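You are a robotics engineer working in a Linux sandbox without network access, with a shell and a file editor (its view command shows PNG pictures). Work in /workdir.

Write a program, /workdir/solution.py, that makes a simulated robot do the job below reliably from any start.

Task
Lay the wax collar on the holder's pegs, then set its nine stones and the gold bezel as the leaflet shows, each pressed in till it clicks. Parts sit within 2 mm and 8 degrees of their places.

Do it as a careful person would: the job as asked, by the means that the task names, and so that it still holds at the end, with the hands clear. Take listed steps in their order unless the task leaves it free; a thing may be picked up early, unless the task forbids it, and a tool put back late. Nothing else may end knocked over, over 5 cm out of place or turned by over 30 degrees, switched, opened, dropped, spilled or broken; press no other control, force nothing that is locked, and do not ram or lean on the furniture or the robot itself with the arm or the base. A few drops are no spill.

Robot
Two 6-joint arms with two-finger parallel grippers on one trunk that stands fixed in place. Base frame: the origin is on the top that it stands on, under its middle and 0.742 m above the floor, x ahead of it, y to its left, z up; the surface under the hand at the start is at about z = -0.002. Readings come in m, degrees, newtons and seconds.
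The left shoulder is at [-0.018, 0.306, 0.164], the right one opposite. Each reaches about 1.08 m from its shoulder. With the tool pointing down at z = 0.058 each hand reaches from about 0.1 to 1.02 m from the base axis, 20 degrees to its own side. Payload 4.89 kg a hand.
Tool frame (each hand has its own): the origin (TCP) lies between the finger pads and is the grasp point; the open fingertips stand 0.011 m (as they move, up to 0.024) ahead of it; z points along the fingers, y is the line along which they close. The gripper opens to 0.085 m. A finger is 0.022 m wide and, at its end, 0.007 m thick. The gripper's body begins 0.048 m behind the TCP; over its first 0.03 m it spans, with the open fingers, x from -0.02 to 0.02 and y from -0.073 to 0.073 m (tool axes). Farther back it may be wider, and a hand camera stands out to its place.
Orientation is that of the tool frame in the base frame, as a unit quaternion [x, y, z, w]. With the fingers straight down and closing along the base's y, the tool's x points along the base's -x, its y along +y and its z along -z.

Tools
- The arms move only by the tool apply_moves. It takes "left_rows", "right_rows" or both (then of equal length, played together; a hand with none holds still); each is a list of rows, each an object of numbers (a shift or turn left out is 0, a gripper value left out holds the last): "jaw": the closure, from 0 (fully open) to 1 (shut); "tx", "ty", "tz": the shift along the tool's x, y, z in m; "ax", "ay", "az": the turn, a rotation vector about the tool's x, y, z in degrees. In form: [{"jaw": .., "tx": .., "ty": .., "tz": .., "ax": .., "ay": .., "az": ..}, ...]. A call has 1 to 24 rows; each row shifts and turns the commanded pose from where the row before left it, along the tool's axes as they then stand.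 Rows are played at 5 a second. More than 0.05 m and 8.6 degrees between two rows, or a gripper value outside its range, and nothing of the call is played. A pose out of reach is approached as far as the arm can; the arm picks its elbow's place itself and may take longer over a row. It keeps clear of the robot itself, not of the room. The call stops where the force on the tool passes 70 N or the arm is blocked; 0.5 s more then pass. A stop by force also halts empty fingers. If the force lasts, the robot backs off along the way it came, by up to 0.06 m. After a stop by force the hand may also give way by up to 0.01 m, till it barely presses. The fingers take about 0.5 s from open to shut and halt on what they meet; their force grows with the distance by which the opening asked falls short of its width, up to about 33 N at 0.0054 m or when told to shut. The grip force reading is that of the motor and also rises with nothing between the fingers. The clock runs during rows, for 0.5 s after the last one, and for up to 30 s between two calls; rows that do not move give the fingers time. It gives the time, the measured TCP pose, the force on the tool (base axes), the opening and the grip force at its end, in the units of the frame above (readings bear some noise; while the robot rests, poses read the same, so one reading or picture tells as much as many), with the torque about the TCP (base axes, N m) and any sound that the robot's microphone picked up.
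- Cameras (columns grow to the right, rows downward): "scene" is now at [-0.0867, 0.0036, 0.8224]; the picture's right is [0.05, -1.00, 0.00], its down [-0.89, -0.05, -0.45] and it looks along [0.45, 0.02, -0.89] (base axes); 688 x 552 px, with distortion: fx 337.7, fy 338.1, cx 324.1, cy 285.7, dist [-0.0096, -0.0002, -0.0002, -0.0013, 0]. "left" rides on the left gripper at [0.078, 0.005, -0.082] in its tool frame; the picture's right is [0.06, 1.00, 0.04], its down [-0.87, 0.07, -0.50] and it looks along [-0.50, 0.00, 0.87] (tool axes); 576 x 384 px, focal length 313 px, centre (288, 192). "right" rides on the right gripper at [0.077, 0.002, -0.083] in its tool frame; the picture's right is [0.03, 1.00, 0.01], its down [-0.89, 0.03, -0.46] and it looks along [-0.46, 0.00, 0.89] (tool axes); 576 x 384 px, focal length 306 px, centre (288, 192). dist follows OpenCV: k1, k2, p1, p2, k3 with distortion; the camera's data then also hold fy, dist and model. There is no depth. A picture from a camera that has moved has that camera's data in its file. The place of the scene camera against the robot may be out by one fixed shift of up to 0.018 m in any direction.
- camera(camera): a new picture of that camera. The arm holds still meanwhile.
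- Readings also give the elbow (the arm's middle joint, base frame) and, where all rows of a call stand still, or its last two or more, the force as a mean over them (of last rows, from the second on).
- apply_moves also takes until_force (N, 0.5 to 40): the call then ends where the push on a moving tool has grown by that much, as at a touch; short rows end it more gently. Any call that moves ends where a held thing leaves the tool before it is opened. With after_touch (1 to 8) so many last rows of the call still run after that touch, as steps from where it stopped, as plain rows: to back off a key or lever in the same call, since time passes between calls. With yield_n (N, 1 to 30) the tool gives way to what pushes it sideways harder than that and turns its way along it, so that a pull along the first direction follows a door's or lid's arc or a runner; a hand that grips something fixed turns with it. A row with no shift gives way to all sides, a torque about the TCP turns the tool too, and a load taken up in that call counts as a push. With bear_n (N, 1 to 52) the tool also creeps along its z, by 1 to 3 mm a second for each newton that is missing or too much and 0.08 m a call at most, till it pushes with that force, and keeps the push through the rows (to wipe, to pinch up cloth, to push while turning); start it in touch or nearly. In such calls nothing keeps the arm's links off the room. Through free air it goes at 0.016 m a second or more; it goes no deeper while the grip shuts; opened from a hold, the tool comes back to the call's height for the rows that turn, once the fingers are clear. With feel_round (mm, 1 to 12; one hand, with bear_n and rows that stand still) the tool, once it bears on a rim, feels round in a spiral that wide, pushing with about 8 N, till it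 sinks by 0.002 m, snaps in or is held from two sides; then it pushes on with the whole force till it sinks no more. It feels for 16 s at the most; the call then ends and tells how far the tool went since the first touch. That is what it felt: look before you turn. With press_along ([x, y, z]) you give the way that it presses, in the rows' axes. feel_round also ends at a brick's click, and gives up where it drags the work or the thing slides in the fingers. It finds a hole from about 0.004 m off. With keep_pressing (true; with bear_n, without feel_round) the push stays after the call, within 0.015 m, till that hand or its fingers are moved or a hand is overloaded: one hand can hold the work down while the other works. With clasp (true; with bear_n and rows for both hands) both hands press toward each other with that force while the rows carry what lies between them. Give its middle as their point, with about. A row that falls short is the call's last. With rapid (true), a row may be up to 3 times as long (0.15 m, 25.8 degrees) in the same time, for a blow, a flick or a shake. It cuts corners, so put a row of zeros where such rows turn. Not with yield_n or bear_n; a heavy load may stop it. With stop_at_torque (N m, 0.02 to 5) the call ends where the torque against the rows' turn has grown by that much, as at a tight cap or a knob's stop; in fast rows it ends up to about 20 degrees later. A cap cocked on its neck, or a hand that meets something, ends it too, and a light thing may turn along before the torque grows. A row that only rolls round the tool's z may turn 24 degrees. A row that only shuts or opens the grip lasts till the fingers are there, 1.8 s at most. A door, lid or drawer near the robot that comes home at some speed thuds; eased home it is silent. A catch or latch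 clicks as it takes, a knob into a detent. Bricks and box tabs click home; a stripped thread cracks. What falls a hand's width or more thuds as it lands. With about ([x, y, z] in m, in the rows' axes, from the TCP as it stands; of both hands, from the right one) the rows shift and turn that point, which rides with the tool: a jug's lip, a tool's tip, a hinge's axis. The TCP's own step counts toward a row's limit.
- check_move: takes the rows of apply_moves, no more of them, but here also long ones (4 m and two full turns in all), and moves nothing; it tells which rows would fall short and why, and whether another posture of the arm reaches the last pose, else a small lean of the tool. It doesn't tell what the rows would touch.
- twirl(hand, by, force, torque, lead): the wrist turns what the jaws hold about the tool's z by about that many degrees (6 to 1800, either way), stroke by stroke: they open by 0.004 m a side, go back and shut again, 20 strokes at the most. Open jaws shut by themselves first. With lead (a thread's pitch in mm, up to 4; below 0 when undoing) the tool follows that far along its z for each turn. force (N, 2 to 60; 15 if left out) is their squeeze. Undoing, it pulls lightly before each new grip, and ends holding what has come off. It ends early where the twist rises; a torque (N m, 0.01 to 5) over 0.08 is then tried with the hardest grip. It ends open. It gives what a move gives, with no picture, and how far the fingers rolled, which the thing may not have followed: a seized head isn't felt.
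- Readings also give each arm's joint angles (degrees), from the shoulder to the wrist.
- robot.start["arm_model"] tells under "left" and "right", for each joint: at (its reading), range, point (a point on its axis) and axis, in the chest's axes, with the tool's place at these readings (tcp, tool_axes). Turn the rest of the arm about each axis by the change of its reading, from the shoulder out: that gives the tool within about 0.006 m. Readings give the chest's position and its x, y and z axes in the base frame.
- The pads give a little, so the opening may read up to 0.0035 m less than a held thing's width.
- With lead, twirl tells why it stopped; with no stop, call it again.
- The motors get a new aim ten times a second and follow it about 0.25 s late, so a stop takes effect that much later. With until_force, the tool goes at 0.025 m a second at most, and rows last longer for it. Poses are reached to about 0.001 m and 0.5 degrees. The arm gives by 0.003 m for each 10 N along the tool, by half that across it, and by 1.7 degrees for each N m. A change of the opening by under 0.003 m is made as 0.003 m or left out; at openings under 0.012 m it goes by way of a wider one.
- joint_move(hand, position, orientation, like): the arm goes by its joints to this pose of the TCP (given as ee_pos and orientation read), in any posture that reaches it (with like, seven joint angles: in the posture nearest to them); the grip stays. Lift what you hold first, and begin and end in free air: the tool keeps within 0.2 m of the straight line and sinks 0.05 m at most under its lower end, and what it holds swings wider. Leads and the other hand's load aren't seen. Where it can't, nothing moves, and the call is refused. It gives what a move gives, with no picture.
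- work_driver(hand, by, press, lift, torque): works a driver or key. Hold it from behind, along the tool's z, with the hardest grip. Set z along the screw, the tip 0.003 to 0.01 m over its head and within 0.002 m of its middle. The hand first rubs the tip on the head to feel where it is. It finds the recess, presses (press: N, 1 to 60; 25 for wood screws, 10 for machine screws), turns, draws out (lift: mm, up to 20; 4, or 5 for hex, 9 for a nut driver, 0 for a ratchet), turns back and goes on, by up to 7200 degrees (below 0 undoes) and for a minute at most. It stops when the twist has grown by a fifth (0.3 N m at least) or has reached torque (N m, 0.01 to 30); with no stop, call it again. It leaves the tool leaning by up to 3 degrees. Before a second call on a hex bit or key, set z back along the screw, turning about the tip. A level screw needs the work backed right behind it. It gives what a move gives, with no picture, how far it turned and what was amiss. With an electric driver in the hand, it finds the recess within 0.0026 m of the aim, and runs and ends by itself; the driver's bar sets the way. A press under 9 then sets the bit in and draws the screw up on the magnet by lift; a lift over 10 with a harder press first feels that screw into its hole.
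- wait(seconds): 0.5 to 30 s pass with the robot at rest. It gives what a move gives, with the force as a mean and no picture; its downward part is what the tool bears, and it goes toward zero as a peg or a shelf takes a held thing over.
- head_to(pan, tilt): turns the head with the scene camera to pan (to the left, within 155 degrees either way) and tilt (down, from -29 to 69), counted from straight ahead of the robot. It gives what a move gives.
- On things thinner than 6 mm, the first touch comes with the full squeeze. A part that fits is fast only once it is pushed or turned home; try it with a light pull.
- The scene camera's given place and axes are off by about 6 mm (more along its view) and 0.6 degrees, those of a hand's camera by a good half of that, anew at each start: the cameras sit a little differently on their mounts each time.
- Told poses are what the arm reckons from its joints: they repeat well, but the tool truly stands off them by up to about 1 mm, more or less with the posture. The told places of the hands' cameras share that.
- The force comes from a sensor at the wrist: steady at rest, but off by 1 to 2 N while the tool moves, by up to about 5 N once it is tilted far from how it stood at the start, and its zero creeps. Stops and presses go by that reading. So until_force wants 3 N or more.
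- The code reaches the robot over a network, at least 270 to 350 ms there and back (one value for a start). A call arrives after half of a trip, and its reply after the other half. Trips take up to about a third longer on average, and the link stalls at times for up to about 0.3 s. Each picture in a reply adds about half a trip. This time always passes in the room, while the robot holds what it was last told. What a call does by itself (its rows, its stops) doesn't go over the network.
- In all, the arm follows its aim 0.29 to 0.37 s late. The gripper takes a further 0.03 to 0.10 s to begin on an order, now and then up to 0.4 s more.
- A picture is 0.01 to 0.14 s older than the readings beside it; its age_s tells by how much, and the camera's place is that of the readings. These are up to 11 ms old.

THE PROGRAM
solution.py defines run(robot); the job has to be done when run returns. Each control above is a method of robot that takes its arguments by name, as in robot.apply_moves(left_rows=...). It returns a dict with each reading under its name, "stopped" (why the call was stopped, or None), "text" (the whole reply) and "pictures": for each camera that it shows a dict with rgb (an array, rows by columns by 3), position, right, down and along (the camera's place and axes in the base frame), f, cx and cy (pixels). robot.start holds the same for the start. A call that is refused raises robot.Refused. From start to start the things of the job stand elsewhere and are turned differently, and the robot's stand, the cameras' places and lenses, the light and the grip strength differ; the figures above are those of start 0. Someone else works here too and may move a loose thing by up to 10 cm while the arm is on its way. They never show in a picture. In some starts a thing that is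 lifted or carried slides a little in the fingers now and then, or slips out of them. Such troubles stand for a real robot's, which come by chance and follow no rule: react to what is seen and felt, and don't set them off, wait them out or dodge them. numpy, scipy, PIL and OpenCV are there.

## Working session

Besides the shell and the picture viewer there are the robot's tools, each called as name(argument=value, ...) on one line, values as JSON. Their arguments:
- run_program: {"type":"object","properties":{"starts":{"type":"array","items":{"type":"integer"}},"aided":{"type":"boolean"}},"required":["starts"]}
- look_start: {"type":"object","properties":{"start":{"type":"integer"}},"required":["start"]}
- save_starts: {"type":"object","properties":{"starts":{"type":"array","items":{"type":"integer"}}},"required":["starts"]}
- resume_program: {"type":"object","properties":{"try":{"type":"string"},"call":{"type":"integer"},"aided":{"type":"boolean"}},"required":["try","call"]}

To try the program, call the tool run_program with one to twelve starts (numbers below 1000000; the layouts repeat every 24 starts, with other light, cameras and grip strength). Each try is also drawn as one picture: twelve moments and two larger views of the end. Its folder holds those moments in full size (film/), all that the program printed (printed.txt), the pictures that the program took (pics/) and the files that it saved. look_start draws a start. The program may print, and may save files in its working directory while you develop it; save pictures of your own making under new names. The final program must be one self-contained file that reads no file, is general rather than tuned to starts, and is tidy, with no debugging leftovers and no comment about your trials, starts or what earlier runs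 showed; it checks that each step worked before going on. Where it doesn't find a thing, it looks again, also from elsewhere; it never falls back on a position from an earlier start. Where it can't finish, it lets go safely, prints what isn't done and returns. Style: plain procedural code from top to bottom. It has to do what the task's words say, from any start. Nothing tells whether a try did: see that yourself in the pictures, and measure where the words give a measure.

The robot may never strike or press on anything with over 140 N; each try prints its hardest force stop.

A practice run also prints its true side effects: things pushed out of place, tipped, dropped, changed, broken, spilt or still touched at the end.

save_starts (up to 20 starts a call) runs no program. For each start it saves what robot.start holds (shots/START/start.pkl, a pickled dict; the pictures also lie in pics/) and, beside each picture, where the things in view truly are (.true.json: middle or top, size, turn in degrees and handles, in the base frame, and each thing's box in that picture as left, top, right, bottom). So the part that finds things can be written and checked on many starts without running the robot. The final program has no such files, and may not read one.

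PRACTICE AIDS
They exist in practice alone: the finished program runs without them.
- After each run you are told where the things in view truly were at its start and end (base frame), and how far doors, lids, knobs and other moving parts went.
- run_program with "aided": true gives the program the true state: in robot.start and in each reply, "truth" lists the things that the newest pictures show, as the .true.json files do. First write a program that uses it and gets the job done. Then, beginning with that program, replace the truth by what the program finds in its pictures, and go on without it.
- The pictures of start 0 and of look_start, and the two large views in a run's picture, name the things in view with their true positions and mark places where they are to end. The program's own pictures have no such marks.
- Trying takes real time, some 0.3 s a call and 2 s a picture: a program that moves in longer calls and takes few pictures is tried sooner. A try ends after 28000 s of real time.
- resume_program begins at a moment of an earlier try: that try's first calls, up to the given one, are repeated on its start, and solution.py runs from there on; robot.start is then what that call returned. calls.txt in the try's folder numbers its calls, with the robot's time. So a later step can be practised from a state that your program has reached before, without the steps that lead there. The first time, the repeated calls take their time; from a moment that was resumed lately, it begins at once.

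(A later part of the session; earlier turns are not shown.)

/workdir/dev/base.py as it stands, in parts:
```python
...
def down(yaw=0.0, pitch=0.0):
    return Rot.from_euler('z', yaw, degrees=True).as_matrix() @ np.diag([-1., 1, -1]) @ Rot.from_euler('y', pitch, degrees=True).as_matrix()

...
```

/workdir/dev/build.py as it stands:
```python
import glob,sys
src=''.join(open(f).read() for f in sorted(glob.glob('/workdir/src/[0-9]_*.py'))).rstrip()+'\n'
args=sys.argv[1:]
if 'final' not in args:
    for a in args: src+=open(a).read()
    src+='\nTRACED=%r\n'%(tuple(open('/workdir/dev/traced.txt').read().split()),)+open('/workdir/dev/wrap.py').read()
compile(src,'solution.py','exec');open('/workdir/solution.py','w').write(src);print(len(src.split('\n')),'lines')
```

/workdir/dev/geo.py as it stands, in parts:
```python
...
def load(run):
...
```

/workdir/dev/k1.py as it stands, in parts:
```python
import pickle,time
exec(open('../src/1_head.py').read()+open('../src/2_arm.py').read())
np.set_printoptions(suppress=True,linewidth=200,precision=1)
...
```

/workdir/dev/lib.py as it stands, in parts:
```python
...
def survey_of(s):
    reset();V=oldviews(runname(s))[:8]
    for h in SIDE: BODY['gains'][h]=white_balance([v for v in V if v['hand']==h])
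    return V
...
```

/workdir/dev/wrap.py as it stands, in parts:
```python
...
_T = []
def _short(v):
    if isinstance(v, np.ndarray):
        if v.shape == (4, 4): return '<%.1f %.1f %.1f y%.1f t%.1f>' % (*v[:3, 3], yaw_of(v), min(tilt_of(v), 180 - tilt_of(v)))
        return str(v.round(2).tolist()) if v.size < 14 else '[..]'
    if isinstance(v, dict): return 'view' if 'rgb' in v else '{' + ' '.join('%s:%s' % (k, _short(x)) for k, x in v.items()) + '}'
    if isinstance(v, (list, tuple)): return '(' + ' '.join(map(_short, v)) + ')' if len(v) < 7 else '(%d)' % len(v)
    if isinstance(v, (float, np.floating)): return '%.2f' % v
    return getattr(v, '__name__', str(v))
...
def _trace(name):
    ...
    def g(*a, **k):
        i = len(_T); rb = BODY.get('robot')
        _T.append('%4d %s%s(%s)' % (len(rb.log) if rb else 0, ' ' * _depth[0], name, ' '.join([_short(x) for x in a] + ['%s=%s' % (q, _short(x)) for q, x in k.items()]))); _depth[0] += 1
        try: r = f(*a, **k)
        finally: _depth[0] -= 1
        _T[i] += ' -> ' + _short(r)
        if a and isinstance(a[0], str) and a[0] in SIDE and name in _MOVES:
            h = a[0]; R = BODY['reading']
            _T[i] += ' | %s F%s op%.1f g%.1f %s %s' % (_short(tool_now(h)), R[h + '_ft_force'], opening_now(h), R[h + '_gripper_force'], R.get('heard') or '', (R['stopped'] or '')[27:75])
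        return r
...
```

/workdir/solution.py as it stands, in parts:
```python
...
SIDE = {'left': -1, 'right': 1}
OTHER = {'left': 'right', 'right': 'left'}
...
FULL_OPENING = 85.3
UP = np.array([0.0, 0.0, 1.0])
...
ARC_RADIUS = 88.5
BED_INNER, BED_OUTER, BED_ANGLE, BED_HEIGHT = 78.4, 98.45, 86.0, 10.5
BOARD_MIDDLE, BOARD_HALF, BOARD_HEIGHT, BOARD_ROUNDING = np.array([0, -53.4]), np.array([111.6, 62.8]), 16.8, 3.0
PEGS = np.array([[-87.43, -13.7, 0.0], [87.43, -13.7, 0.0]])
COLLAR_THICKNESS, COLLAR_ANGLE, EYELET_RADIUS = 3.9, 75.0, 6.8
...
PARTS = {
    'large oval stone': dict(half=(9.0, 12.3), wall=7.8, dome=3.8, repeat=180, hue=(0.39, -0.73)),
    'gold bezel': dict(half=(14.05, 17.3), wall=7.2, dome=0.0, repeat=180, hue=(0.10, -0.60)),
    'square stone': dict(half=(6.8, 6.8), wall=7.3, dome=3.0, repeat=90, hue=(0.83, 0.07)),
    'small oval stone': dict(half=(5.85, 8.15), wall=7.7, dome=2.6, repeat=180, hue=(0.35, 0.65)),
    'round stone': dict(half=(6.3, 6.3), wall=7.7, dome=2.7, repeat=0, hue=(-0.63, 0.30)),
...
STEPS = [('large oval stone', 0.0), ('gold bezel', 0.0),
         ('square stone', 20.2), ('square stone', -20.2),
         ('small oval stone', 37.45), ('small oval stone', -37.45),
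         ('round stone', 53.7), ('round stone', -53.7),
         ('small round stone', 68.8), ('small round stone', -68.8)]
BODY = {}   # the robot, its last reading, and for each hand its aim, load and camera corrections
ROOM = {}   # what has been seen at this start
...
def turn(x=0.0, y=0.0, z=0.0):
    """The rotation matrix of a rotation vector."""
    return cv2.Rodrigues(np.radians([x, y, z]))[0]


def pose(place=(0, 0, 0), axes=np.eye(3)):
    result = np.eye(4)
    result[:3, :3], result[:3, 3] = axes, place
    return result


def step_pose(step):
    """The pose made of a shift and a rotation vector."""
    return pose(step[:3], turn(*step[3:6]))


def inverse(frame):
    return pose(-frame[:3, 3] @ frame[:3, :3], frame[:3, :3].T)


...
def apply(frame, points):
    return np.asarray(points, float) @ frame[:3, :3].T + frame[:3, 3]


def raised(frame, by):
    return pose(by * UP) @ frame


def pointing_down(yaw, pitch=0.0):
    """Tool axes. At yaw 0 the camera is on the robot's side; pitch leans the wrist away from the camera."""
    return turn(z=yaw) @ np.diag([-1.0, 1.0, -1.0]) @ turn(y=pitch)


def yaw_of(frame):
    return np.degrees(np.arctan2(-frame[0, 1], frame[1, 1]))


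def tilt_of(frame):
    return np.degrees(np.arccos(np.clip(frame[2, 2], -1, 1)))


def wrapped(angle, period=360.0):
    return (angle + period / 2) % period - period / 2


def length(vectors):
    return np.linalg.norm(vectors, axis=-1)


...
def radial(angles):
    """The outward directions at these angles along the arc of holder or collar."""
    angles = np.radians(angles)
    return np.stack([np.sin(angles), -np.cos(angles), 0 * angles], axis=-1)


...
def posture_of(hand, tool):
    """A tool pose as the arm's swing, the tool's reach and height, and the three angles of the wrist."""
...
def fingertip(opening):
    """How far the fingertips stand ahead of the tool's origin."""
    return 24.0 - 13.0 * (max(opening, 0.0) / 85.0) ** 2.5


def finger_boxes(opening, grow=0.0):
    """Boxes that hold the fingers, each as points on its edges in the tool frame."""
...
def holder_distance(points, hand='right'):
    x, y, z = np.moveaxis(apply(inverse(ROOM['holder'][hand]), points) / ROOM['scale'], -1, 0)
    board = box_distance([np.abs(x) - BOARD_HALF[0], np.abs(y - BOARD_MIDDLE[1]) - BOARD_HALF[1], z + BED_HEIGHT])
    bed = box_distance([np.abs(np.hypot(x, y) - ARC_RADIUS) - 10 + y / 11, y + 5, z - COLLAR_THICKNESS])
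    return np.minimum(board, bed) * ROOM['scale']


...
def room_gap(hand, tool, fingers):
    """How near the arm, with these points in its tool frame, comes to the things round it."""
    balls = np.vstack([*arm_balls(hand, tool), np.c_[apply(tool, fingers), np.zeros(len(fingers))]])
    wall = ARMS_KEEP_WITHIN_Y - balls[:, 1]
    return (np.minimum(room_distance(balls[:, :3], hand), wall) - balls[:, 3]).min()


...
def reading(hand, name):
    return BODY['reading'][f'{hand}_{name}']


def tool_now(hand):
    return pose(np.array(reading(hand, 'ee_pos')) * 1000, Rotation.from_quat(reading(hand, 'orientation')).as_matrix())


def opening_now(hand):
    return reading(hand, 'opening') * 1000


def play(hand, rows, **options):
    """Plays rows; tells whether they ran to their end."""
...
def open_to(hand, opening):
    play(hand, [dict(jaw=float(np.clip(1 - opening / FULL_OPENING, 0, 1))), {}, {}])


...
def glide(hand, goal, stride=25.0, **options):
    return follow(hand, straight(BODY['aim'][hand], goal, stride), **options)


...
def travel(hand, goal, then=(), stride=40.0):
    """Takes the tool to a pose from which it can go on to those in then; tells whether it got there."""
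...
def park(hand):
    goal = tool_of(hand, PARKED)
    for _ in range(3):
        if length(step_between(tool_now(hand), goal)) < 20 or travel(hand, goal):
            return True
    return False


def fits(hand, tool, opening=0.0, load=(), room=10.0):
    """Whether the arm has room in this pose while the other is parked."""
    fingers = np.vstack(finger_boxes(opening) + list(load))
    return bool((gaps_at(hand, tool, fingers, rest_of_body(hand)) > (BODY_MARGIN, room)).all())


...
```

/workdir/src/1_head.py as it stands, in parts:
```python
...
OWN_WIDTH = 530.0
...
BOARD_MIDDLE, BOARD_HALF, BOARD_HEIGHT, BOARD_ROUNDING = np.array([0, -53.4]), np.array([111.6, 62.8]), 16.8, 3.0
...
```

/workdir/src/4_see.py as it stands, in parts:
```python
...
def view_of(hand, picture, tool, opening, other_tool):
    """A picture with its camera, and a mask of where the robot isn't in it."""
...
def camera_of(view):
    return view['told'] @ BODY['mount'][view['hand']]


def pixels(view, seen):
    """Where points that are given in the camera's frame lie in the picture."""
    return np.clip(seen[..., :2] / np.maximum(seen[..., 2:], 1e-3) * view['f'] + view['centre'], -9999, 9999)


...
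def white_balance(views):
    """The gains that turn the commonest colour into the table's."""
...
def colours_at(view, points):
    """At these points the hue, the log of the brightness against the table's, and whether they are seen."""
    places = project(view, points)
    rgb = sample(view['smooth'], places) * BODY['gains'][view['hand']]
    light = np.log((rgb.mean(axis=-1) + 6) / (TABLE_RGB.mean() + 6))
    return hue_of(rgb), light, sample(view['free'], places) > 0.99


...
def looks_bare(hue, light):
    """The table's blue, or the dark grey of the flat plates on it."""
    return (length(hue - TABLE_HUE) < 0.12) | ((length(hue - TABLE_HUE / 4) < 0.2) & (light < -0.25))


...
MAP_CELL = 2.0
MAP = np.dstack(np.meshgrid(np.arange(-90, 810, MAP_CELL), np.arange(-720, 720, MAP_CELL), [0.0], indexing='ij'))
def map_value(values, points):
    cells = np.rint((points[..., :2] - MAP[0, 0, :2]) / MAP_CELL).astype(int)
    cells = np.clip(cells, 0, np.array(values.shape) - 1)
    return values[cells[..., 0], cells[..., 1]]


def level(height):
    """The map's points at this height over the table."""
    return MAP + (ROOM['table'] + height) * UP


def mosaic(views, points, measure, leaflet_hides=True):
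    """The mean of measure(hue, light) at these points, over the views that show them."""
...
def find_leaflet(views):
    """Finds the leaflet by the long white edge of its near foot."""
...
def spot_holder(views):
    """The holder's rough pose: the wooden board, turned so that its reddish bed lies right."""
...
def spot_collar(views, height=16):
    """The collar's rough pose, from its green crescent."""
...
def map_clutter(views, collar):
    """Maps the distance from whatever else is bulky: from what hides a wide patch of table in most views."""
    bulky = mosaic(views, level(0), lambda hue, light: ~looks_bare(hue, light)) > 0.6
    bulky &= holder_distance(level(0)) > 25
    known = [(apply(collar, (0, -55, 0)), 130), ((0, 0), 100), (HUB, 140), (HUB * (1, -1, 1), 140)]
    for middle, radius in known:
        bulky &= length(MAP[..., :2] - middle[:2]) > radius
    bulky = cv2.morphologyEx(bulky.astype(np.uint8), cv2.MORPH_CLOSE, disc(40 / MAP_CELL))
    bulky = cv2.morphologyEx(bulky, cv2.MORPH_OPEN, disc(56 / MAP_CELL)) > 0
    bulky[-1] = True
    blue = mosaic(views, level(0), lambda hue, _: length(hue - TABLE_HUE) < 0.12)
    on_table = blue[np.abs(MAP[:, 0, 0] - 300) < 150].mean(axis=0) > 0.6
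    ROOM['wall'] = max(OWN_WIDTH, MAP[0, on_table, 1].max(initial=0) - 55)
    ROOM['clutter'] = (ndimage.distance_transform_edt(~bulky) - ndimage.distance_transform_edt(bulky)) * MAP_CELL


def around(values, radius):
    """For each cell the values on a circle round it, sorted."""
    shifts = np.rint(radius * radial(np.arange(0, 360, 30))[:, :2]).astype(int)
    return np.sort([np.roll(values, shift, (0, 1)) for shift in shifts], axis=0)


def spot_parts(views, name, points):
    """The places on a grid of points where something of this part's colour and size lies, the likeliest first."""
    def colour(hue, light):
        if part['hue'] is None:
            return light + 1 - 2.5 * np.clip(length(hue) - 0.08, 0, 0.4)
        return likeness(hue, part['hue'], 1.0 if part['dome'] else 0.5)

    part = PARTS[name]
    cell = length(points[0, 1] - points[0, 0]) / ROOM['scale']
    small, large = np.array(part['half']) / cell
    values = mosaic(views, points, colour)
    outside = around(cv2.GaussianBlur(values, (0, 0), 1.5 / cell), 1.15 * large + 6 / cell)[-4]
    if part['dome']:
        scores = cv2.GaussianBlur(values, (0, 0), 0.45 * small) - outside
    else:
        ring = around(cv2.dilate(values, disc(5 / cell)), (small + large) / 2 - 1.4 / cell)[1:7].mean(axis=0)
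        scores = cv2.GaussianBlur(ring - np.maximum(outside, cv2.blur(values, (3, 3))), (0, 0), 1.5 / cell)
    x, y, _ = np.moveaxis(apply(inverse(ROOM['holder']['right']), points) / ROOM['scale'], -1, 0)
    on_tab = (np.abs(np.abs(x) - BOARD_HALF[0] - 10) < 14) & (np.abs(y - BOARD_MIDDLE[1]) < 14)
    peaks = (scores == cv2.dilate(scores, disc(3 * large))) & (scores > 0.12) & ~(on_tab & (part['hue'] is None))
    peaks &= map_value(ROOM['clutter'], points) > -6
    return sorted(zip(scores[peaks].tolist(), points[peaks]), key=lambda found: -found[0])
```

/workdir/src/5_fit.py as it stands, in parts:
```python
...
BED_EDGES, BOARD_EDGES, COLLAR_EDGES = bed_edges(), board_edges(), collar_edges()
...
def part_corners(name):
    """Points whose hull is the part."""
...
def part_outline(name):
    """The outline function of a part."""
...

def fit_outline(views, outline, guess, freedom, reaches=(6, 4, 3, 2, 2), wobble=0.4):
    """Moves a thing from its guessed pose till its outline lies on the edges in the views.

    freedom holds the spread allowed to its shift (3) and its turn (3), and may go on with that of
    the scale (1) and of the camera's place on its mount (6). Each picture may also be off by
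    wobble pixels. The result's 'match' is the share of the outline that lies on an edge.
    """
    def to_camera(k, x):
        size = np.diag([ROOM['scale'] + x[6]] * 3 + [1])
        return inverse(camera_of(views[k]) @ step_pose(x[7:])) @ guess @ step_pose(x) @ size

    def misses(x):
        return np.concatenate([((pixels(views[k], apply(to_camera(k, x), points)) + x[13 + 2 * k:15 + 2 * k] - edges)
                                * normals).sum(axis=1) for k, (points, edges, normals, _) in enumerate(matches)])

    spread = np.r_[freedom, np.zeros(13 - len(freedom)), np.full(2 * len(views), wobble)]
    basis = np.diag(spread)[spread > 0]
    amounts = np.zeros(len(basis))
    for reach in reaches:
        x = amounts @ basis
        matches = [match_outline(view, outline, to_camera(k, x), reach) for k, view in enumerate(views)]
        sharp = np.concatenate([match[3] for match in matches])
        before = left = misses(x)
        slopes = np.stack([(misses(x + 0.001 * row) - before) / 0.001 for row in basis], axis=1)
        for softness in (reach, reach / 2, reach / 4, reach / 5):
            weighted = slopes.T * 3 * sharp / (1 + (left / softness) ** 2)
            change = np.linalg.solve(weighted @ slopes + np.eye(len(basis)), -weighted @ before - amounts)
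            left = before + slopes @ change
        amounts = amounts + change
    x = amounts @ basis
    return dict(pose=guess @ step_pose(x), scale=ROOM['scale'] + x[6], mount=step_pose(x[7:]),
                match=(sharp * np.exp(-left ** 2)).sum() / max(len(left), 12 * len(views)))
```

View /workdir/view/a.png

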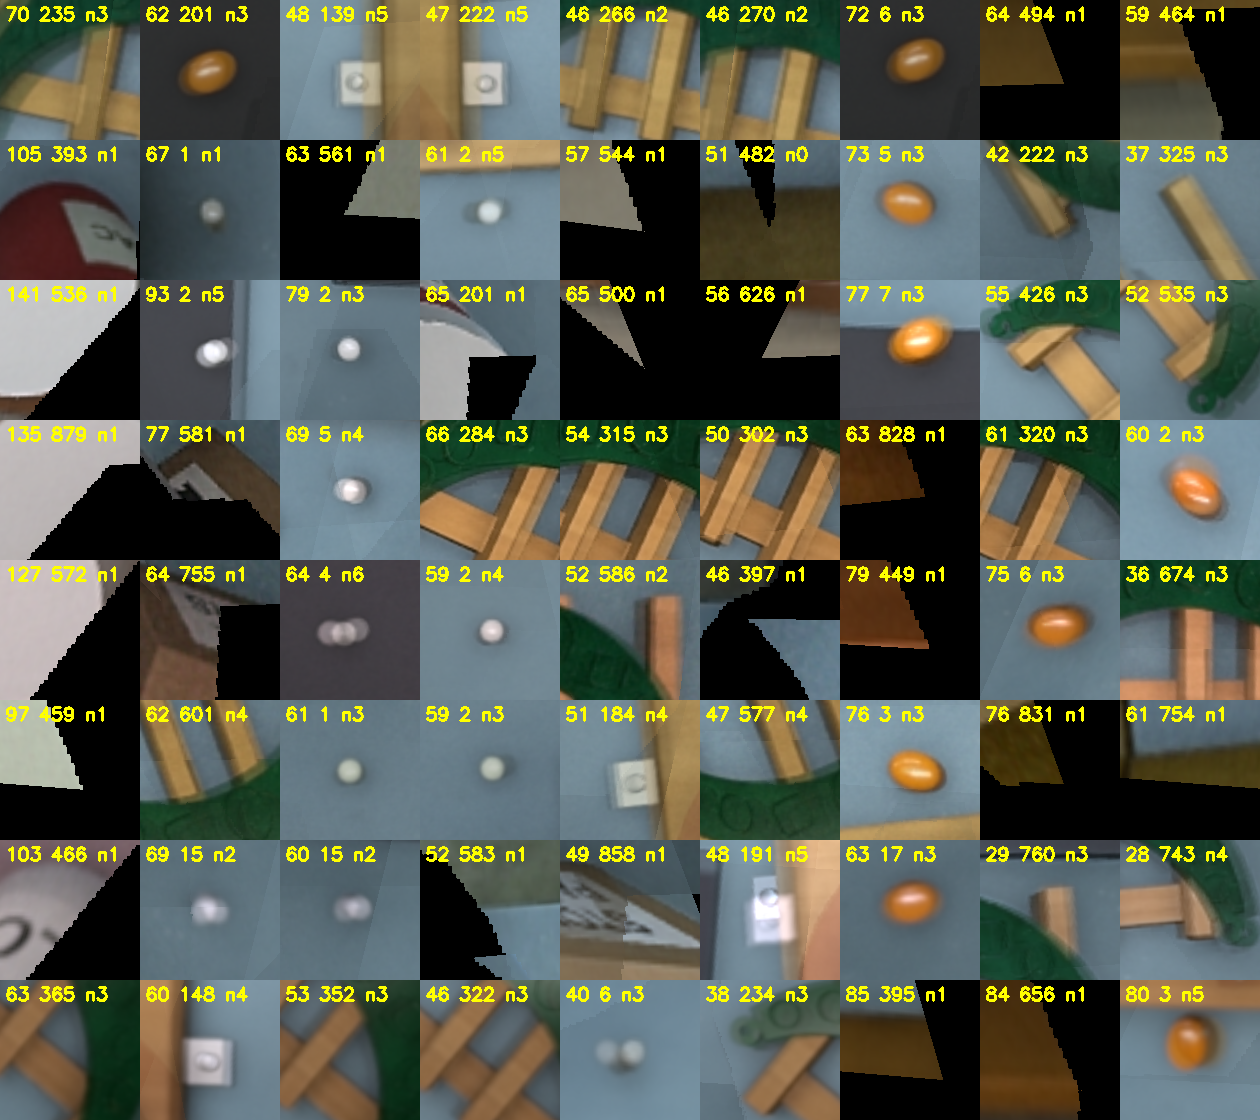

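```bash
cd /workdir/dev && python - <<'E'
from lib import *
o=pickle.load(open('m3.pkl','rb'))
for s in(0,3,8,17):
    V=survey_of(s);ROOM.update(o[s][0]);BODY.update(o[s][1]);H=ROOM['holder']['right']
    g=np.dstack(np.meshgrid(np.arange(-150,150.),np.arange(-110,0.),[-26.],indexing='ij'))
    w=mosaic([v for v in V if v['hand']=='right'],apply(H,g*ROOM['scale']),looks_white)>.5
    l,n=ndimage.label(w);print([(g[l==k].min(0)[:2],g[l==k].max(0)[:2]) for k in range(1,n+1) if (l==k).sum()>100])
E
cd ../src && python - <<'E'
s=open('5_fit.py').read()
s=s.replace("reaches=(6, 4, 3, 2, 2), wobble=0.4):","reaches=(6, 4, 3, 2, 2), pivot=np.zeros(3)):")
s=s.replace('''    freedom holds the spread allowed to its shift (3) and its turn (3), and may go on with that of
    the scale (1) and of the camera's place on its mount (6). Each picture may also be off by
    wobble pixels. The result's 'match' is the share of the outline that lies on an edge.
    """
''','''    freedom holds the spread allowed to its shift (3) and its turn about pivot (3), and may go on with
    that of the scale (1) and of the camera's place on its mount (6). Each picture may also be off by
    a part of a pixel. The result's 'match' is the share of the outline that lies on an edge.
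    """
    def moved(x):
        return guess @ pose(pivot) @ step_pose(x) @ pose(-pivot)

''')
s=s.replace("@ guess @ step_pose(x) @ size","@ moved(x) @ size").replace("pose=guess @ step_pose(x)","pose=moved(x)").replace("len(views), wobble)","len(views), 0.4)")
open('5_fit.py','w').write(s)
s=open('4_see.py').read()
s=s.replace("""    x, y, _ = np.moveaxis(apply(inverse(ROOM['holder']['right'])""","""    bare = mosaic(views, points, lambda hue, light: 0.4 + 0.6 * looks_bare(hue, light))
    scores *= around(bare, 1.15 * large + 6 / cell)[3:9].mean(axis=0)
    x, y, _ = np.moveaxis(apply(inverse(ROOM['holder']['right'])""")
s=s.replace("""    ROOM['wall'] = max(""","""    ROOM['open'] = ndimage.distance_transform_edt(ndimage.median_filter(blue, 3) > 0.6) * MAP_CELL
    ROOM['wall'] = max(""")
open('4_see.py','w').write(s)
E
cat > 6_look.py <<'E'
# ---------------------------------------------------------------- looking for things

def take_view(hand):
    picture = BODY['robot'].camera(camera=hand)['pictures'][hand]
    view = view_of(hand, picture, tool_now(hand), opening_now(hand), tool_now(OTHER[hand]))
    BODY['camera'][hand] = inverse(view['tool']) @ camera_of(view)
    return view


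def use_hand(hand):
    if not park(OTHER[hand]):
        raise RuntimeError(f'the {OTHER[hand]} arm cannot be taken out of the way')
    BODY['working'] = hand


def look_at(hand, point, distance, yaw, pitch):
    """A view of a point, taken as nearly as there is room for from this distance and way; None if there is none."""
    use_hand(hand)
    if opening_now(hand) > 3:
        open_to(hand, 0)
    changes = [(more, turned, leaned) for more in (0, 35, 80, 150) for turned in range(-180, 180, 20)
               for leaned in (0, -15, 15, -30, 30)]
    tries = 0
    for more, turned, leaned in sorted(changes, key=lambda change: np.abs(change) @ (1, 1, 4)):
        sight = apply(BODY['camera'][hand], np.linspace(0, distance + more, 8)[:, None] * (0, -0.2, 1))
        axes = pointing_down(yaw + turned, pitch + leaned)
        goal = pose(point - axes @ sight[-1], axes)
        if goal[2, 3] > ROOM['table'] + 60 and fits(hand, goal, 0, [sight[:-2]]):
            if travel(hand, goal):
                return take_view(hand)
            tries += 1
            if tries > 12:
                break
    return None


def sweep(count):
    """Views of the whole table by both hands. They are taken from other places each time."""
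    views = []
    for hand in (BODY['working'], OTHER[BODY['working']]):
        use_hand(hand)
        open_to(hand, 0 if count % 2 else FULL_OPENING)
        for x, y, z, pitch in ((340, 150, 260, 3), (420, 350, 340, 8), (340, 330, 250, 35), (290, 130, 250, 38)):
            axes = pointing_down(SIDE[hand] * (0, 35, -35)[count % 3], pitch)
            goals = [pose((x, -SIDE[hand] * (y - inward), z), axes) for inward in (0, 40, 80, 130)]
            if any(fits(hand, goal, opening_now(hand)) and travel(hand, goal) for goal in goals):
                views.append(take_view(hand))
    return views


def survey():
    """Finds the leaflet, the holder and the collar roughly, and maps the rest. Gives the views and the collar."""
    views = []
    for count in range(3):
        views += sweep(count)
        for hand in SIDE:
            BODY['gains'][hand] = white_balance([view for view in views if view['hand'] == hand])
        if find_leaflet(views):
            holder, collar = spot_holder(views), spot_collar(views)
            if holder is not None and collar is not None:
                ROOM['holder'] = {hand: holder for hand in SIDE}
                map_clutter(views, collar)
                return views, collar
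    raise RuntimeError('the leaflet, the holder or the collar is nowhere to be seen')


def measure_holder(hand):
    """Measures the holder as this hand knows it, and with it how the hand's camera truly sits."""
    views = []
    for offset in (0, 30, -30):
        holder = ROOM['holder'][hand]
        for yaw, pitch in ((-80, 38), (-80, -5), (0, -12), (0, 42), (80, -5), (80, 38)):
            view = look_at(hand, apply(holder, (0, -55, 0)), 200, yaw_of(holder) + 90 + yaw + offset, pitch)
            views += [view] if view else []
        if len(views) < 4:
            continue
        rough = fit_outline(views, holder_outline, holder, (8, 8, 6, 0, 0, 4, 0.01, 0.3, 0.3, 1), (14, 12, 10, 8))
        fit = fit_outline(views, holder_outline, rough['pose'], (8, 8, 8, 0, 0, 4, 0.04, 2, 2, 5, 0.3, 0.3, 0.3),
                          (8, 6, 4, 3, 2, 2))
        if fit['match'] > 0.75:
            BODY['mount'][hand] = BODY['mount'][hand] @ fit['mount']
            ROOM['holder'][hand], ROOM['scale'] = fit['pose'], fit['scale']
            ROOM['table'] = fit['pose'][2, 3] - (BED_HEIGHT + BOARD_HEIGHT) * fit['scale']
            return views
    raise RuntimeError('the holder could not be measured')


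def locate_collar(hand, rough):
    """The collar's pose from two close views of where it was; None if they don't show it well."""
    middle = apply(rough, (0, -55, 0))
    yaw = wrapped(yaw_of(rough) - yaw_of(tool_now(hand)), 180) + yaw_of(tool_now(hand))
    views = list(filter(None, (look_at(hand, middle, 200, yaw + turned, -3) for turned in (-70, 70))))
    if not views:
        return None
    guesses = [rough, spot_collar(views, rough[2, 3] - ROOM['table'])]
    results = [fit_outline(views, collar_outline, guess, (8, 8, 8, 6, 6, 5), (12, 10, 8, 6, 4, 3, 2, 2),
                           np.array([0, -65, 0])) for guess in guesses if guess is not None]
    best = max(results, key=lambda fit: fit['match'])
    return best['pose'] if best['match'] > 0.6 else None


def resting_level(points):
    """These points, set to about the height of a stone's middle that lies there."""
    points = points * (1, 1, 0) + ROOM['table'] * UP
    tops = np.array([BOARD_HEIGHT, BOARD_HEIGHT + BED_HEIGHT + COLLAR_THICKNESS]) * ROOM['scale']
    ground = np.max([top * (holder_distance(points + (top - 1) * UP) < 0) for top in tops], axis=0)
    return points + (np.maximum(ground, 2.5) + 5)[..., None] * UP


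def note_sightings(views, names, points):
    """Adds to the places where loose parts seem to lie."""
    points = resting_level(points)
    for name in names:
        for score, place in spot_parts(views, name, points)[:6]:
            if all(length((place - known)[:2]) > 9 for known in ROOM['ruled out'][name]):
                ROOM['sightings'][name] = [sighting for sighting in ROOM['sightings'][name]
                                           if length((place - sighting[1])[:2]) > 12] + [(score, place)]


def patch_round(place, radius):
    steps = np.arange(-radius, radius, 1.0)
    return np.dstack(np.meshgrid(steps, steps, [0.0], indexing='ij')) + place


def middle_of(name):
    return PARTS[name]['wall'] * 0.6 * ROOM['scale'] * UP


def fit_part(views, name, place):
    """The best fit of a part that lies about here, whether upright, on its side or upside down."""
    def fit(yaw, tilt, leeway):
        guess = pose(place, turn(z=yaw) @ turn(y=tilt)) @ pose(-middle_of(name))
        return fit_outline(views, outline, guess, (3, 3, 4, leeway, leeway, 30 * bool(repeat)), (8, 6, 4, 3, 2, 2),
                           middle_of(name))

    repeat, outline = PARTS[name]['repeat'], part_outline(name)
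    upright = max((fit(yaw, 0, 0) for yaw in range(0, repeat or 1, 30)), key=lambda result: result['match'])
    tipped = max((fit(yaw, tilt, 25) for tilt, turns in ((25, 90), (90, 45), (170, 90))
                  for yaw in range(0, 360, turns)), key=lambda result: result['match'])
    return tipped if tipped['match'] > upright['match'] + 0.08 and tilt_of(tipped['pose']) > 9 else upright


def hand_for(place):
    """The hand that has the most room to take something there; the working one if it has enough."""
    def room(hand):
        counts = [sum(fits(hand, pose(place, pointing_down(yaw, pitch)) @ pose((0, 0, -24)), 20, room=-10)
                      for yaw in range(0, 360, 30)) for pitch in (0, -20, 20)]
        return min(counts[0], 9), sum(counts) * (counts[0] < 9), hand == BODY['working']

    return max(SIDE, key=room)


def check_sighting(name, place):
    """Looks closely at a place. Gives the hand, the part's pose and the view from above, or None."""
    hand = hand_for(place)
    above = look_at(hand, place, 170, yaw_of(tool_now(hand)), 15)
    if above is None:
        return None
    spots = [spot for _, spot in spot_parts([above], name, resting_level(patch_round(place, 70)))
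             if length((spot - place)[:2]) < 30
             and all(length((spot - known)[:2]) > 9 for known in ROOM['ruled out'][name])]
    if not spots:
        wider = look_at(hand, place, 280, yaw_of(above['tool']) + 90, 15)
        note_sightings([above, wider or above], [name], patch_round(place, 190))
        return None
    views = [above]
    for turned, pitch in ((0, -25), (90, -20), (180, -20)):
        view = look_at(hand, spots[0], 165, yaw_of(above['tool']) + turned, pitch)
        views += [view] if view else []
        fit = fit_part(views, name, spots[0])
        if not 0.4 < fit['match'] < 0.7:
            break
    if fit['match'] < 0.55:
        ROOM['ruled out'][name].append(spots[0])
        note_sightings(views[-1:], [name], patch_round(place, 140))
        return None
    return hand, fit['pose'], above


def find_part(name):
    """Checks the likeliest places for a loose part, and searches the table anew when there is none left."""
    for count, least in enumerate((0.3, 0.22, 0.15, 0.12)):
        if count:
            views = sweep(count)
            for view in views:
                note_sightings([view], [name], MAP)
            note_sightings(views, [name], MAP)
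        for _ in range(6):
            ROOM['sightings'][name].sort(key=lambda sighting: sighting[0])
            if ROOM['sightings'][name] and ROOM['sightings'][name][-1][0] > least:
                found = check_sighting(name, ROOM['sightings'][name].pop()[1])
                if found:
                    return found
    return None


E
cat > 7_job.py <<'E'
# ---------------------------------------------------------------- the collar

def lower_until_touch(hand, goal, beyond, force=3):
    """Lowers the tool slowly to a pose and so far beyond it. Gives how far above that pose it ends."""
    glide(hand, raised(goal, -beyond), 1.5, until_force=force)
    return tool_now(hand)[2, 3] - goal[2, 3]


def let_go(hand, by=6.0):
    open_to(hand, opening_now(hand) + by)
    BODY['load'] = []
    glide(hand, raised(BODY['aim'][hand], 30), 8.0)


def collar_place(hand):
    return raised(ROOM['holder'][hand], COLLAR_THICKNESS * ROOM['scale'])


def collar_points(collar):
    return [apply(collar, COLLAR_EDGES[0][::4] * ROOM['scale'])]


def collar_grips(collar):
    """The hands and the collar's poses in them with which it can be both taken and laid, the best first."""
    grips = []
    for angle in (0, 8, -8, 16, -16):
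        for hand in (BODY['working'], OTHER[BODY['working']]):
            for yaw in (0, 180):
                grip = inverse(pose(ARC_RADIUS * ROOM['scale'] * radial(angle) + 19 * UP, pointing_down(angle + yaw)))
                tools = [raised(place @ inverse(grip), lift) for place in (collar, collar_place(hand)) for lift in (0, 60)]
                if all(fits(hand, tool, 46, room=-2) for tool in tools):
                    grips.append((hand, grip))
    return grips


def grip_lightly(hand, width):
    """Closes the fingers a little further each time till they just bear, since a firm grip dents the wax."""
    for squeeze in np.arange(0.5, 2.6, 0.25):
        open_to(hand, width - squeeze)
        if reading(hand, 'gripper_force') > 1.2:
            return True
        open_to(hand, width + 4)
    return False


def carry_collar(hand, collar, grip):
    """Takes the collar and lowers it over the pegs. Gives the pose in which it is likely to lie now."""
    width = 38.3 * ROOM['scale']
    goal = collar @ inverse(grip)
    open_to(hand, width + 6)
    if not (travel(hand, raised(goal, 25), [goal]) and glide(hand, raised(goal, 6), 8.0)):
        return collar
    pivot = inverse(grip)[:3, 3] * (1, 1, 0)
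    fit = fit_outline([take_view(hand)], collar_outline, collar, (0.3, 0.3, 0.3, 0.2, 0.2, 0.2), (3, 2, 2), pivot)
    if fit['match'] < 0.35 or lower_until_touch(hand, goal, 1.5) > 2.2 or not grip_lightly(hand, width):
        let_go(hand, 3.0)
        return collar
    grip = inverse(tool_now(hand)) @ collar
    BODY['load'] = collar_points(grip)
    glide(hand, raised(BODY['aim'][hand], 16), 3.0)
    for _ in range(4):
        arrived = travel(hand, raised(collar_place(hand) @ inverse(grip), 20), stride=20.0)
        fit = fit_outline([take_view(hand)], collar_outline, tool_now(hand) @ grip, (0.6, 0.6, 0.4, 2, 2, 1), pivot=pivot)
        if reading(hand, 'gripper_force') < 0.6 and fit['match'] < 0.4:
            break
        if arrived:
            if fit['match'] > 0.4:
                grip = inverse(tool_now(hand)) @ fit['pose']
            goal = collar_place(hand) @ inverse(grip)
            glide(hand, raised(goal, 14), 5.0)
            lower_until_touch(hand, goal, 0.5)
            break
    else:
        lower_until_touch(hand, BODY['aim'][hand], tool_now(hand)[2, 3] - ROOM['table'])
    collar = tool_now(hand) @ grip
    let_go(hand, 8.0)
    return pose(np.minimum(collar[:3, 3], (np.inf, np.inf, collar_place(hand)[2, 3])), turn(z=yaw_of(collar)))


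def lay_collar(rough):
    """Lays the collar on the pegs, again if a look shows that it doesn't sit. Gives its pose on the holder."""
    for attempt in range(10):
        grips = collar_grips(rough)
        hand = grips[0][0] if grips else hand_for(apply(rough, (0, -ARC_RADIUS, 0)))
        collar = locate_collar(hand, rough)
        if collar is None:
            spotted = spot_collar(sweep(attempt))
            rough = rough if spotted is None else spotted
            continue
        marks = np.vstack([PEGS, ARC_RADIUS * radial(0)]) * ROOM['scale']
        off = inverse(collar_place(hand)) @ collar
        if length(apply(off, marks) - marks).max() < 1.6:
            return pose(off[:3, 3] * (1, 1, 0), turn(z=yaw_of(off)))
        grips = [grip for taker, grip in collar_grips(collar) if taker == hand]
        rough = carry_collar(hand, collar, grips[attempt % min(2, len(grips))]) if grips else collar
    raise RuntimeError('the collar does not sit on the pegs')


# ---------------------------------------------------------------- the stones and the bezel

def holding(hand):
    return opening_now(hand) > 5 and reading(hand, 'gripper_force') > 5


def width_across(name, grip):
    """The width between the fingers of a part that has this pose in the tool frame."""
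    return np.ptp(apply(grip, part_corners(name) * ROOM['scale'])[:, 1])


def ready_to_set(name, grip):
    """Whether a part that is held so can be set with the fingers clear of its rim and its neighbours."""
    lengthwise = abs(grip[1, 1]) > 0.9 or name != 'small oval stone'
    return lengthwise and tilt_of(grip) > 170 and abs(apply(grip, middle_of(name))[0]) < 4.5


def part_grips(hand, name, lying, above):
    """The tool poses in which a part can be taken, the best first.

    A part that isn't upright is taken in a corner of the pads, its dome toward the camera,
    so that the hand can lean over and stand it on its foot.
    """
    middle = apply(lying, middle_of(name))
    ground = apply(lying, part_corners(name) * ROOM['scale'])[:, 2].min()
    if tilt_of(lying) < 5:
        yaws = yaw_of(lying) + np.arange(0, 360, 90 if PARTS[name]['repeat'] else 15)
        ways = [(yaw, pitch, shift, 3.6) for yaw in yaws for pitch, shift in
                ((0, 0), (0, 3), (0, -3), (0, 7), (0, -7), (12, 0), (-12, 0), (25, -5), (-25, 5))]
    else:
        yaw = np.degrees(np.arctan2(-lying[1, 2], -lying[0, 2]))
        low = max(1.5, middle[2] - ground - 3)
        ways = [(yaw, 0, -6, low), (yaw, 20, -6, low), (yaw + 180, 0, 0, low), (yaw + 180, 20, -5, low)]
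    grips = []
    for number, (yaw, pitch, shift, low) in enumerate(ways):
        tool = pose((*middle[:2], ground + low), pointing_down(yaw, pitch))
        width = width_across(name, inverse(tool) @ lying)
        tool = tool @ pose((-shift, 0, -fingertip(width)))
        if not all(fits(hand, raised(tool, lift), width + 7, room=-1) for lift in (0, 30, 60)):
            continue
        soles = np.array([[(x, sign * (width / 2 + y), fingertip(width)) for x in range(-12, 13, 2)]
                          for y in range(3, 13) for sign in (1, -1)])
        hue, light, _ = colours_at(above, apply(tool, soles))
        clear = looks_bare(hue, light if ground > ROOM['table'] + 3 else 0 * light)
        gap = room_gap(hand, tool, np.vstack(finger_boxes(width + 7)))
        cost = (60 * min(1 - clear.mean(), 0.3) + 20 * np.exp(-gap / 1.5) + np.exp(-gap / 10) + abs(shift) / 2
                + abs(pitch) / 10 + abs(posture_of(hand, tool) - posture_of(hand, tool_now(hand)))[5] / 200
                + 8 * (not ready_to_set(name, inverse(tool) @ lying)) + 20 * number * (tilt_of(lying) >= 5))
        grips.append((cost, tool))
    return [tool for _, tool in sorted(grips, key=lambda grip: grip[0])]


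def take_part(hand, name, lying, above):
    """Picks a part up. Gives its pose in the tool frame, or None."""
    for goal in part_grips(hand, name, lying, above)[:12]:
        grip = inverse(goal) @ lying
        width = width_across(name, grip)
        if abs(opening_now(hand) - width - 7) > 1.5:
            open_to(hand, width + 7)
        if travel(hand, raised(goal, 22), [goal]):
            break
    else:
        return None
    freedom = (0.4, 0.4, 0.2, 0, 0, 1.5 * bool(PARTS[name]['repeat']))
    fit = fit_outline([take_view(hand)], part_outline(name), lying, freedom, (4, 3, 2, 2))
    if fit['match'] < 0.45:
        return None
    goal = fit['pose'] @ inverse(grip)
    if glide(hand, raised(goal, 9), 8.0) and lower_until_touch(hand, goal, 0) < 3:
        open_to(hand, 0)
        grip = inverse(tool_now(hand)) @ fit['pose']
        if abs(opening_now(hand) - width) < 3:
            glide(hand, raised(BODY['aim'][hand], 25), 8.0)
            return pose((0, -apply(grip, middle_of(name))[1], 0)) @ grip if holding(hand) else None
    let_go(hand)
    return None


def grip_as_seen(hand, name, grip):
    """The pose of the held part in the tool frame, put right if a picture shows that it has slid."""
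    view, outline = take_view(hand), part_outline(name)
    guess = view['tool'] @ grip
    same = fit_outline([view], outline, guess, (0.15, 0.15, 0.15, 0.5, 0.5, 0.5), (2, 2), middle_of(name))
    slid = fit_outline([view], outline, guess, (2, 2, 1, 8, 8, 5), (10, 8, 6, 4, 3, 2, 2), middle_of(name))
    return inverse(view['tool']) @ slid['pose'] if slid['match'] > max(0.55, same['match'] + 0.2) else grip


def press(hand, force, **options):
    """Presses straight down with this force. Tells whether something clicked."""
    play(hand, [{}] * 3, bear_n=force, press_along=(-tool_now(hand)[2, :3]).tolist(), **options)
    BODY['aim'][hand] = tool_now(hand)
    return 'snap' in str(BODY['reading'].get('heard'))


def press_in(hand, name, seat, angle, grip):
    """Brings the held part to its seat and presses it in. Tells whether it clicked."""
    repeat = PARTS[name]['repeat']
    across = (0 if repeat else angle) - yaw_of(inverse(grip))
    turns = np.arange(0, 360, repeat) if repeat else across + np.array([0, 180, 25, -25, 205, 155])
    seats = [seat @ pose(axes=turn(z=yaw)) for yaw in turns]

    def effort(way):
        roll = posture_of(hand, way[1] @ inverse(grip))[5] - posture_of(hand, tool_now(hand))[5]
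        return abs(wrapped(way[0] - across, 180)) + abs(roll) / 20

    for _, seat in sorted(zip(turns, seats), key=effort):
        goal = seat @ inverse(grip)
        if fits(hand, raised(goal, 12), opening_now(hand) + 6, room=8):
            if any(holding(hand) and travel(hand, raised(goal, 18), [goal], 30.0) for _ in range(2)):
                break
    else:
        return False
    for feel in (3, 4, 5):
        grip = grip_as_seen(hand, name, grip)
        goal = seat @ inverse(grip)
        if not (ready_to_set(name, grip) and glide(hand, raised(goal, 6), 8.0) and holding(hand)):
            return False
        height = lower_until_touch(hand, goal, 4)
        if height < 2.6 and (press(hand, 16) or press(hand, 26)):
            return True
        if height < 6 and holding(hand) and press(hand, 26, feel_round=feel):
            return True
        if tool_now(hand)[2, 3] - goal[2, 3] < 2.6 and holding(hand) and (press(hand, 38) or press(hand, 52)):
            return True
        glide(hand, raised(BODY['aim'][hand], 16), 5.0)
    return False


def put_down(hand, name, grip):
    """Stands the held part on open table, leaning the hand as far as that needs. Gives the place."""
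    pitch = np.degrees(np.arctan2(grip[0, 2], -grip[2, 2]))
    pitch = min(pitch, 60) if pitch > -35 else 60 * (pitch < -140)
    points = level(0)[::8, ::8].reshape(-1, 3)
    costs = length(points - ROOM['holder'][hand][:3, 3]) - 20 * np.minimum(map_value(ROOM['open'], points), 45)
    for place in points[np.argsort(costs)[:200:5]]:
        for turned in (0, 45, -45, 90, -90, 135, -135, 180):
            tool = pose(axes=pointing_down(yaw_of(tool_now(hand)) + turned, pitch))
            corners = apply(tool @ grip, part_corners(name) * ROOM['scale'])
            goal = pose(place - (*corners.mean(axis=0)[:2], corners[:, 2].min())) @ tool
            upright = pose(place + 25 * UP, pointing_down(0))
            if fits(hand, upright, 40, room=20) and fits(hand, goal, 40) and travel(hand, raised(goal, 12), [goal], 30.0):
                lower_until_touch(hand, goal, 5)
                let_go(hand, 8.0)
                return place + 5 * UP
            if not holding(hand):
                return resting_level(tool_now(hand)[:3, 3])
    raise RuntimeError(f'there is no room to put the {name} down')


def set_part(name, angle, collar):
    """Finds a part and sets it; takes it anew when it slips or isn't held well. Tells whether it clicked in."""
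    for _ in range(10):
        found = find_part(name)
        if found is None:
            return False
        hand, lying, above = found
        seat = collar_place(hand) @ collar @ pose(ARC_RADIUS * ROOM['scale'] * radial(angle))
        grip = take_part(hand, name, lying, above)
        if grip is None:
            place = apply(lying, middle_of(name))
        elif ready_to_set(name, grip) and press_in(hand, name, seat, angle, grip):
            let_go(hand, 5.0)
            ROOM['ruled out'][name].append(seat[:3, 3])
            return True
        else:
            place = put_down(hand, name, grip) if holding(hand) else resting_level(tool_now(hand)[:3, 3])
        ROOM['sightings'][name].append((9.0, place))
    return False


# ---------------------------------------------------------------- the job

def begin(robot):
    """Until the table has been seen, its far half counts as taken, and the arms keep within the robot's width."""
    BODY.clear()
    BODY.update(robot=robot, reading=robot.start, working='right', load=[], gains={}, camera={},
                mount={hand: np.eye(4) for hand in SIDE})
    BODY['aim'] = {hand: tool_now(hand) for hand in SIDE}
    ROOM.clear()
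    ROOM.update({'table': -4.0, 'scale': 1.03, 'wall': OWN_WIDTH, 'leaflet': pose((380, 0, 0)), 'leaflet width': 2000.0,
                 'sightings': {name: [] for name in PARTS}, 'ruled out': {name: [] for name in PARTS}})
    for hand in SIDE:
        glide(hand, raised(tool_now(hand), 100), 40.0)


def run(robot):
    begin(robot)
    to_do = [('wax collar', 0.0)] + STEPS
    try:
        views, rough = survey()
        for hand in (BODY['working'], OTHER[BODY['working']]):
            views += measure_holder(hand)
        note_sightings(views, PARTS, MAP)
        collar = lay_collar(rough)
        to_do.pop(0)
        while to_do and set_part(*to_do[0], collar):
            to_do.pop(0)
    except (RuntimeError, robot.Refused) as trouble:
        print('Stopped:', trouble)
    for hand in (BODY['working'], OTHER[BODY['working']]):
        park(hand)
    print('Not done: ' + ', '.join(name for name, _ in to_do) if to_do else 'The collar is laid and all parts clicked in.')
E
cd ../dev && echo "find_leaflet spot_holder spot_collar measure_holder locate_collar look_at sweep fit_part check_sighting carry_collar lay_collar grip_lightly lower_until_touch take_part grip_as_seen press_in put_down set_part fit_outline spot_parts" > traced.txt && python - <<'E'
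s=open('wrap.py').read()
s=s.replace("        i = len(_T); rb","        if name == 'fit_outline' and _T and 'fit_part(' in _T[-1] and '->' not in _T[-1]: return f(*a, **k)\n        i = len(_T); rb")
s=s.replace("[_short(x) for x in a] + ['%s=%s' % (q, _short(x)) for q, x in k.items()]","[_short(x) for x in (a[:3] if name == 'fit_outline' else a[:2] if name == 'travel' else a)] + ['%s=%s' % (q, _short(x)) for q, x in k.items() if q != 'pivot']")
s=s.replace("for k, x in v.items())","for k, x in v.items() if k != 'mount' or abs(x - np.eye(4)).max() > 0)")
open('wrap.py','w').write(s)
E
python build.py; python -m pyflakes ../solution.py 2>&1 | head
```

```text
[(array([112., -77.]), array([133., -54.]))]
[(array([110., -77.]), array([131., -54.]))]
[(array([-134.,  -77.]), array([-123.,  -55.])), (array([111., -76.]), array([132., -54.]))]
[(array([112., -76.]), array([132., -54.]))]
1331 lines
python3.13: No module named pyflakes
```

```bash
cd /workdir/src && python - <<'E'
s=open('4_see.py').read()
s=s.replace("on_tab = (np.abs(np.abs(x) - BOARD_HALF[0] - 10) < 14) & (np.abs(y - BOARD_MIDDLE[1]) < 14)","on_tab = np.maximum(np.abs(np.abs(x) - TAB_MIDDLE[0]), np.abs(y - TAB_MIDDLE[1])) < TAB_HALF")
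open('4_see.py','w').write(s)
s=open('1_head.py').read()
s=s.replace("PEGS = ","TAB_MIDDLE, TAB_HALF = (122.0, -65.5), 13.0\nPEGS = ")
open('1_head.py','w').write(s)
E
cd ../dev && python build.py
```

```text
1332 lines
```

run_program(starts=[0], aided=true)

```text
start 0: the program ran to its end; ended at 1132 s after 751 calls; force stops 2, the hardest at 70 N; side effects: none; picture: runs/022_start0/film.png
truly, at the start (base frame, m): wax collar model middle [0.194, 0.22, 0.015], turned -87.0 degrees; large oval stone middle [0.338, -0.301, 0.01], turned 32.0 degrees; square stone middle [0.198, -0.231, 0.003], turned -154.0 degrees; square stone middle [0.449, -0.284, 0.003], turned -54.0 degrees; small oval stone middle [0.209, -0.11, 0.003], turned 107.0 degrees; small oval stone middle [0.128, -0.207, 0.003], turned -35.0 degrees; round stone middle [0.421, -0.243, 0.003], turned -153.0 degrees; small round stone middle [0.429, -0.12, 0.003], turned -3.0 degrees; beaded bezel middle [0.564, -0.302, 0.002], turned 96.0 degrees; leaflet middle [0.527, 0.138, 0.13], turned -97.0 degrees; shellac jar middle [0.619, -0.39, 0.049], turned -99.0 degrees; stone sorting board middle [0.318, -0.275, 0.001], turned -84.0 degrees
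truly, at the end (base frame, m): wax collar model middle [0.303, 0.011, 0.029], turned -89.0 degrees; large oval stone middle [0.271, 0.011, 0.037], turned 91.0 degrees; square stone middle [0.276, 0.041, 0.035], turned -179.0 degrees; square stone middle [0.277, -0.019, 0.035], turned 1.0 degrees; small oval stone middle [0.29, -0.042, 0.035], turned 89.0 degrees; small oval stone middle [0.288, 0.064, 0.035], turned 92.0 degrees; round stone middle [0.305, 0.082, 0.036], turned 82.0 degrees; round stone middle [0.307, -0.059, 0.035], turned -36.0 degrees; small round stone middle [0.328, -0.07, 0.035], turned 68.0 degrees; small round stone middle [0.325, 0.094, 0.035], turned 91.0 degrees; beaded bezel middle [0.271, 0.011, 0.034], turned 91.0 degrees
The collar is laid and all parts clicked in.
calls 752 pictures 93 snaps 10 clock 1132.1 cpu 60
```

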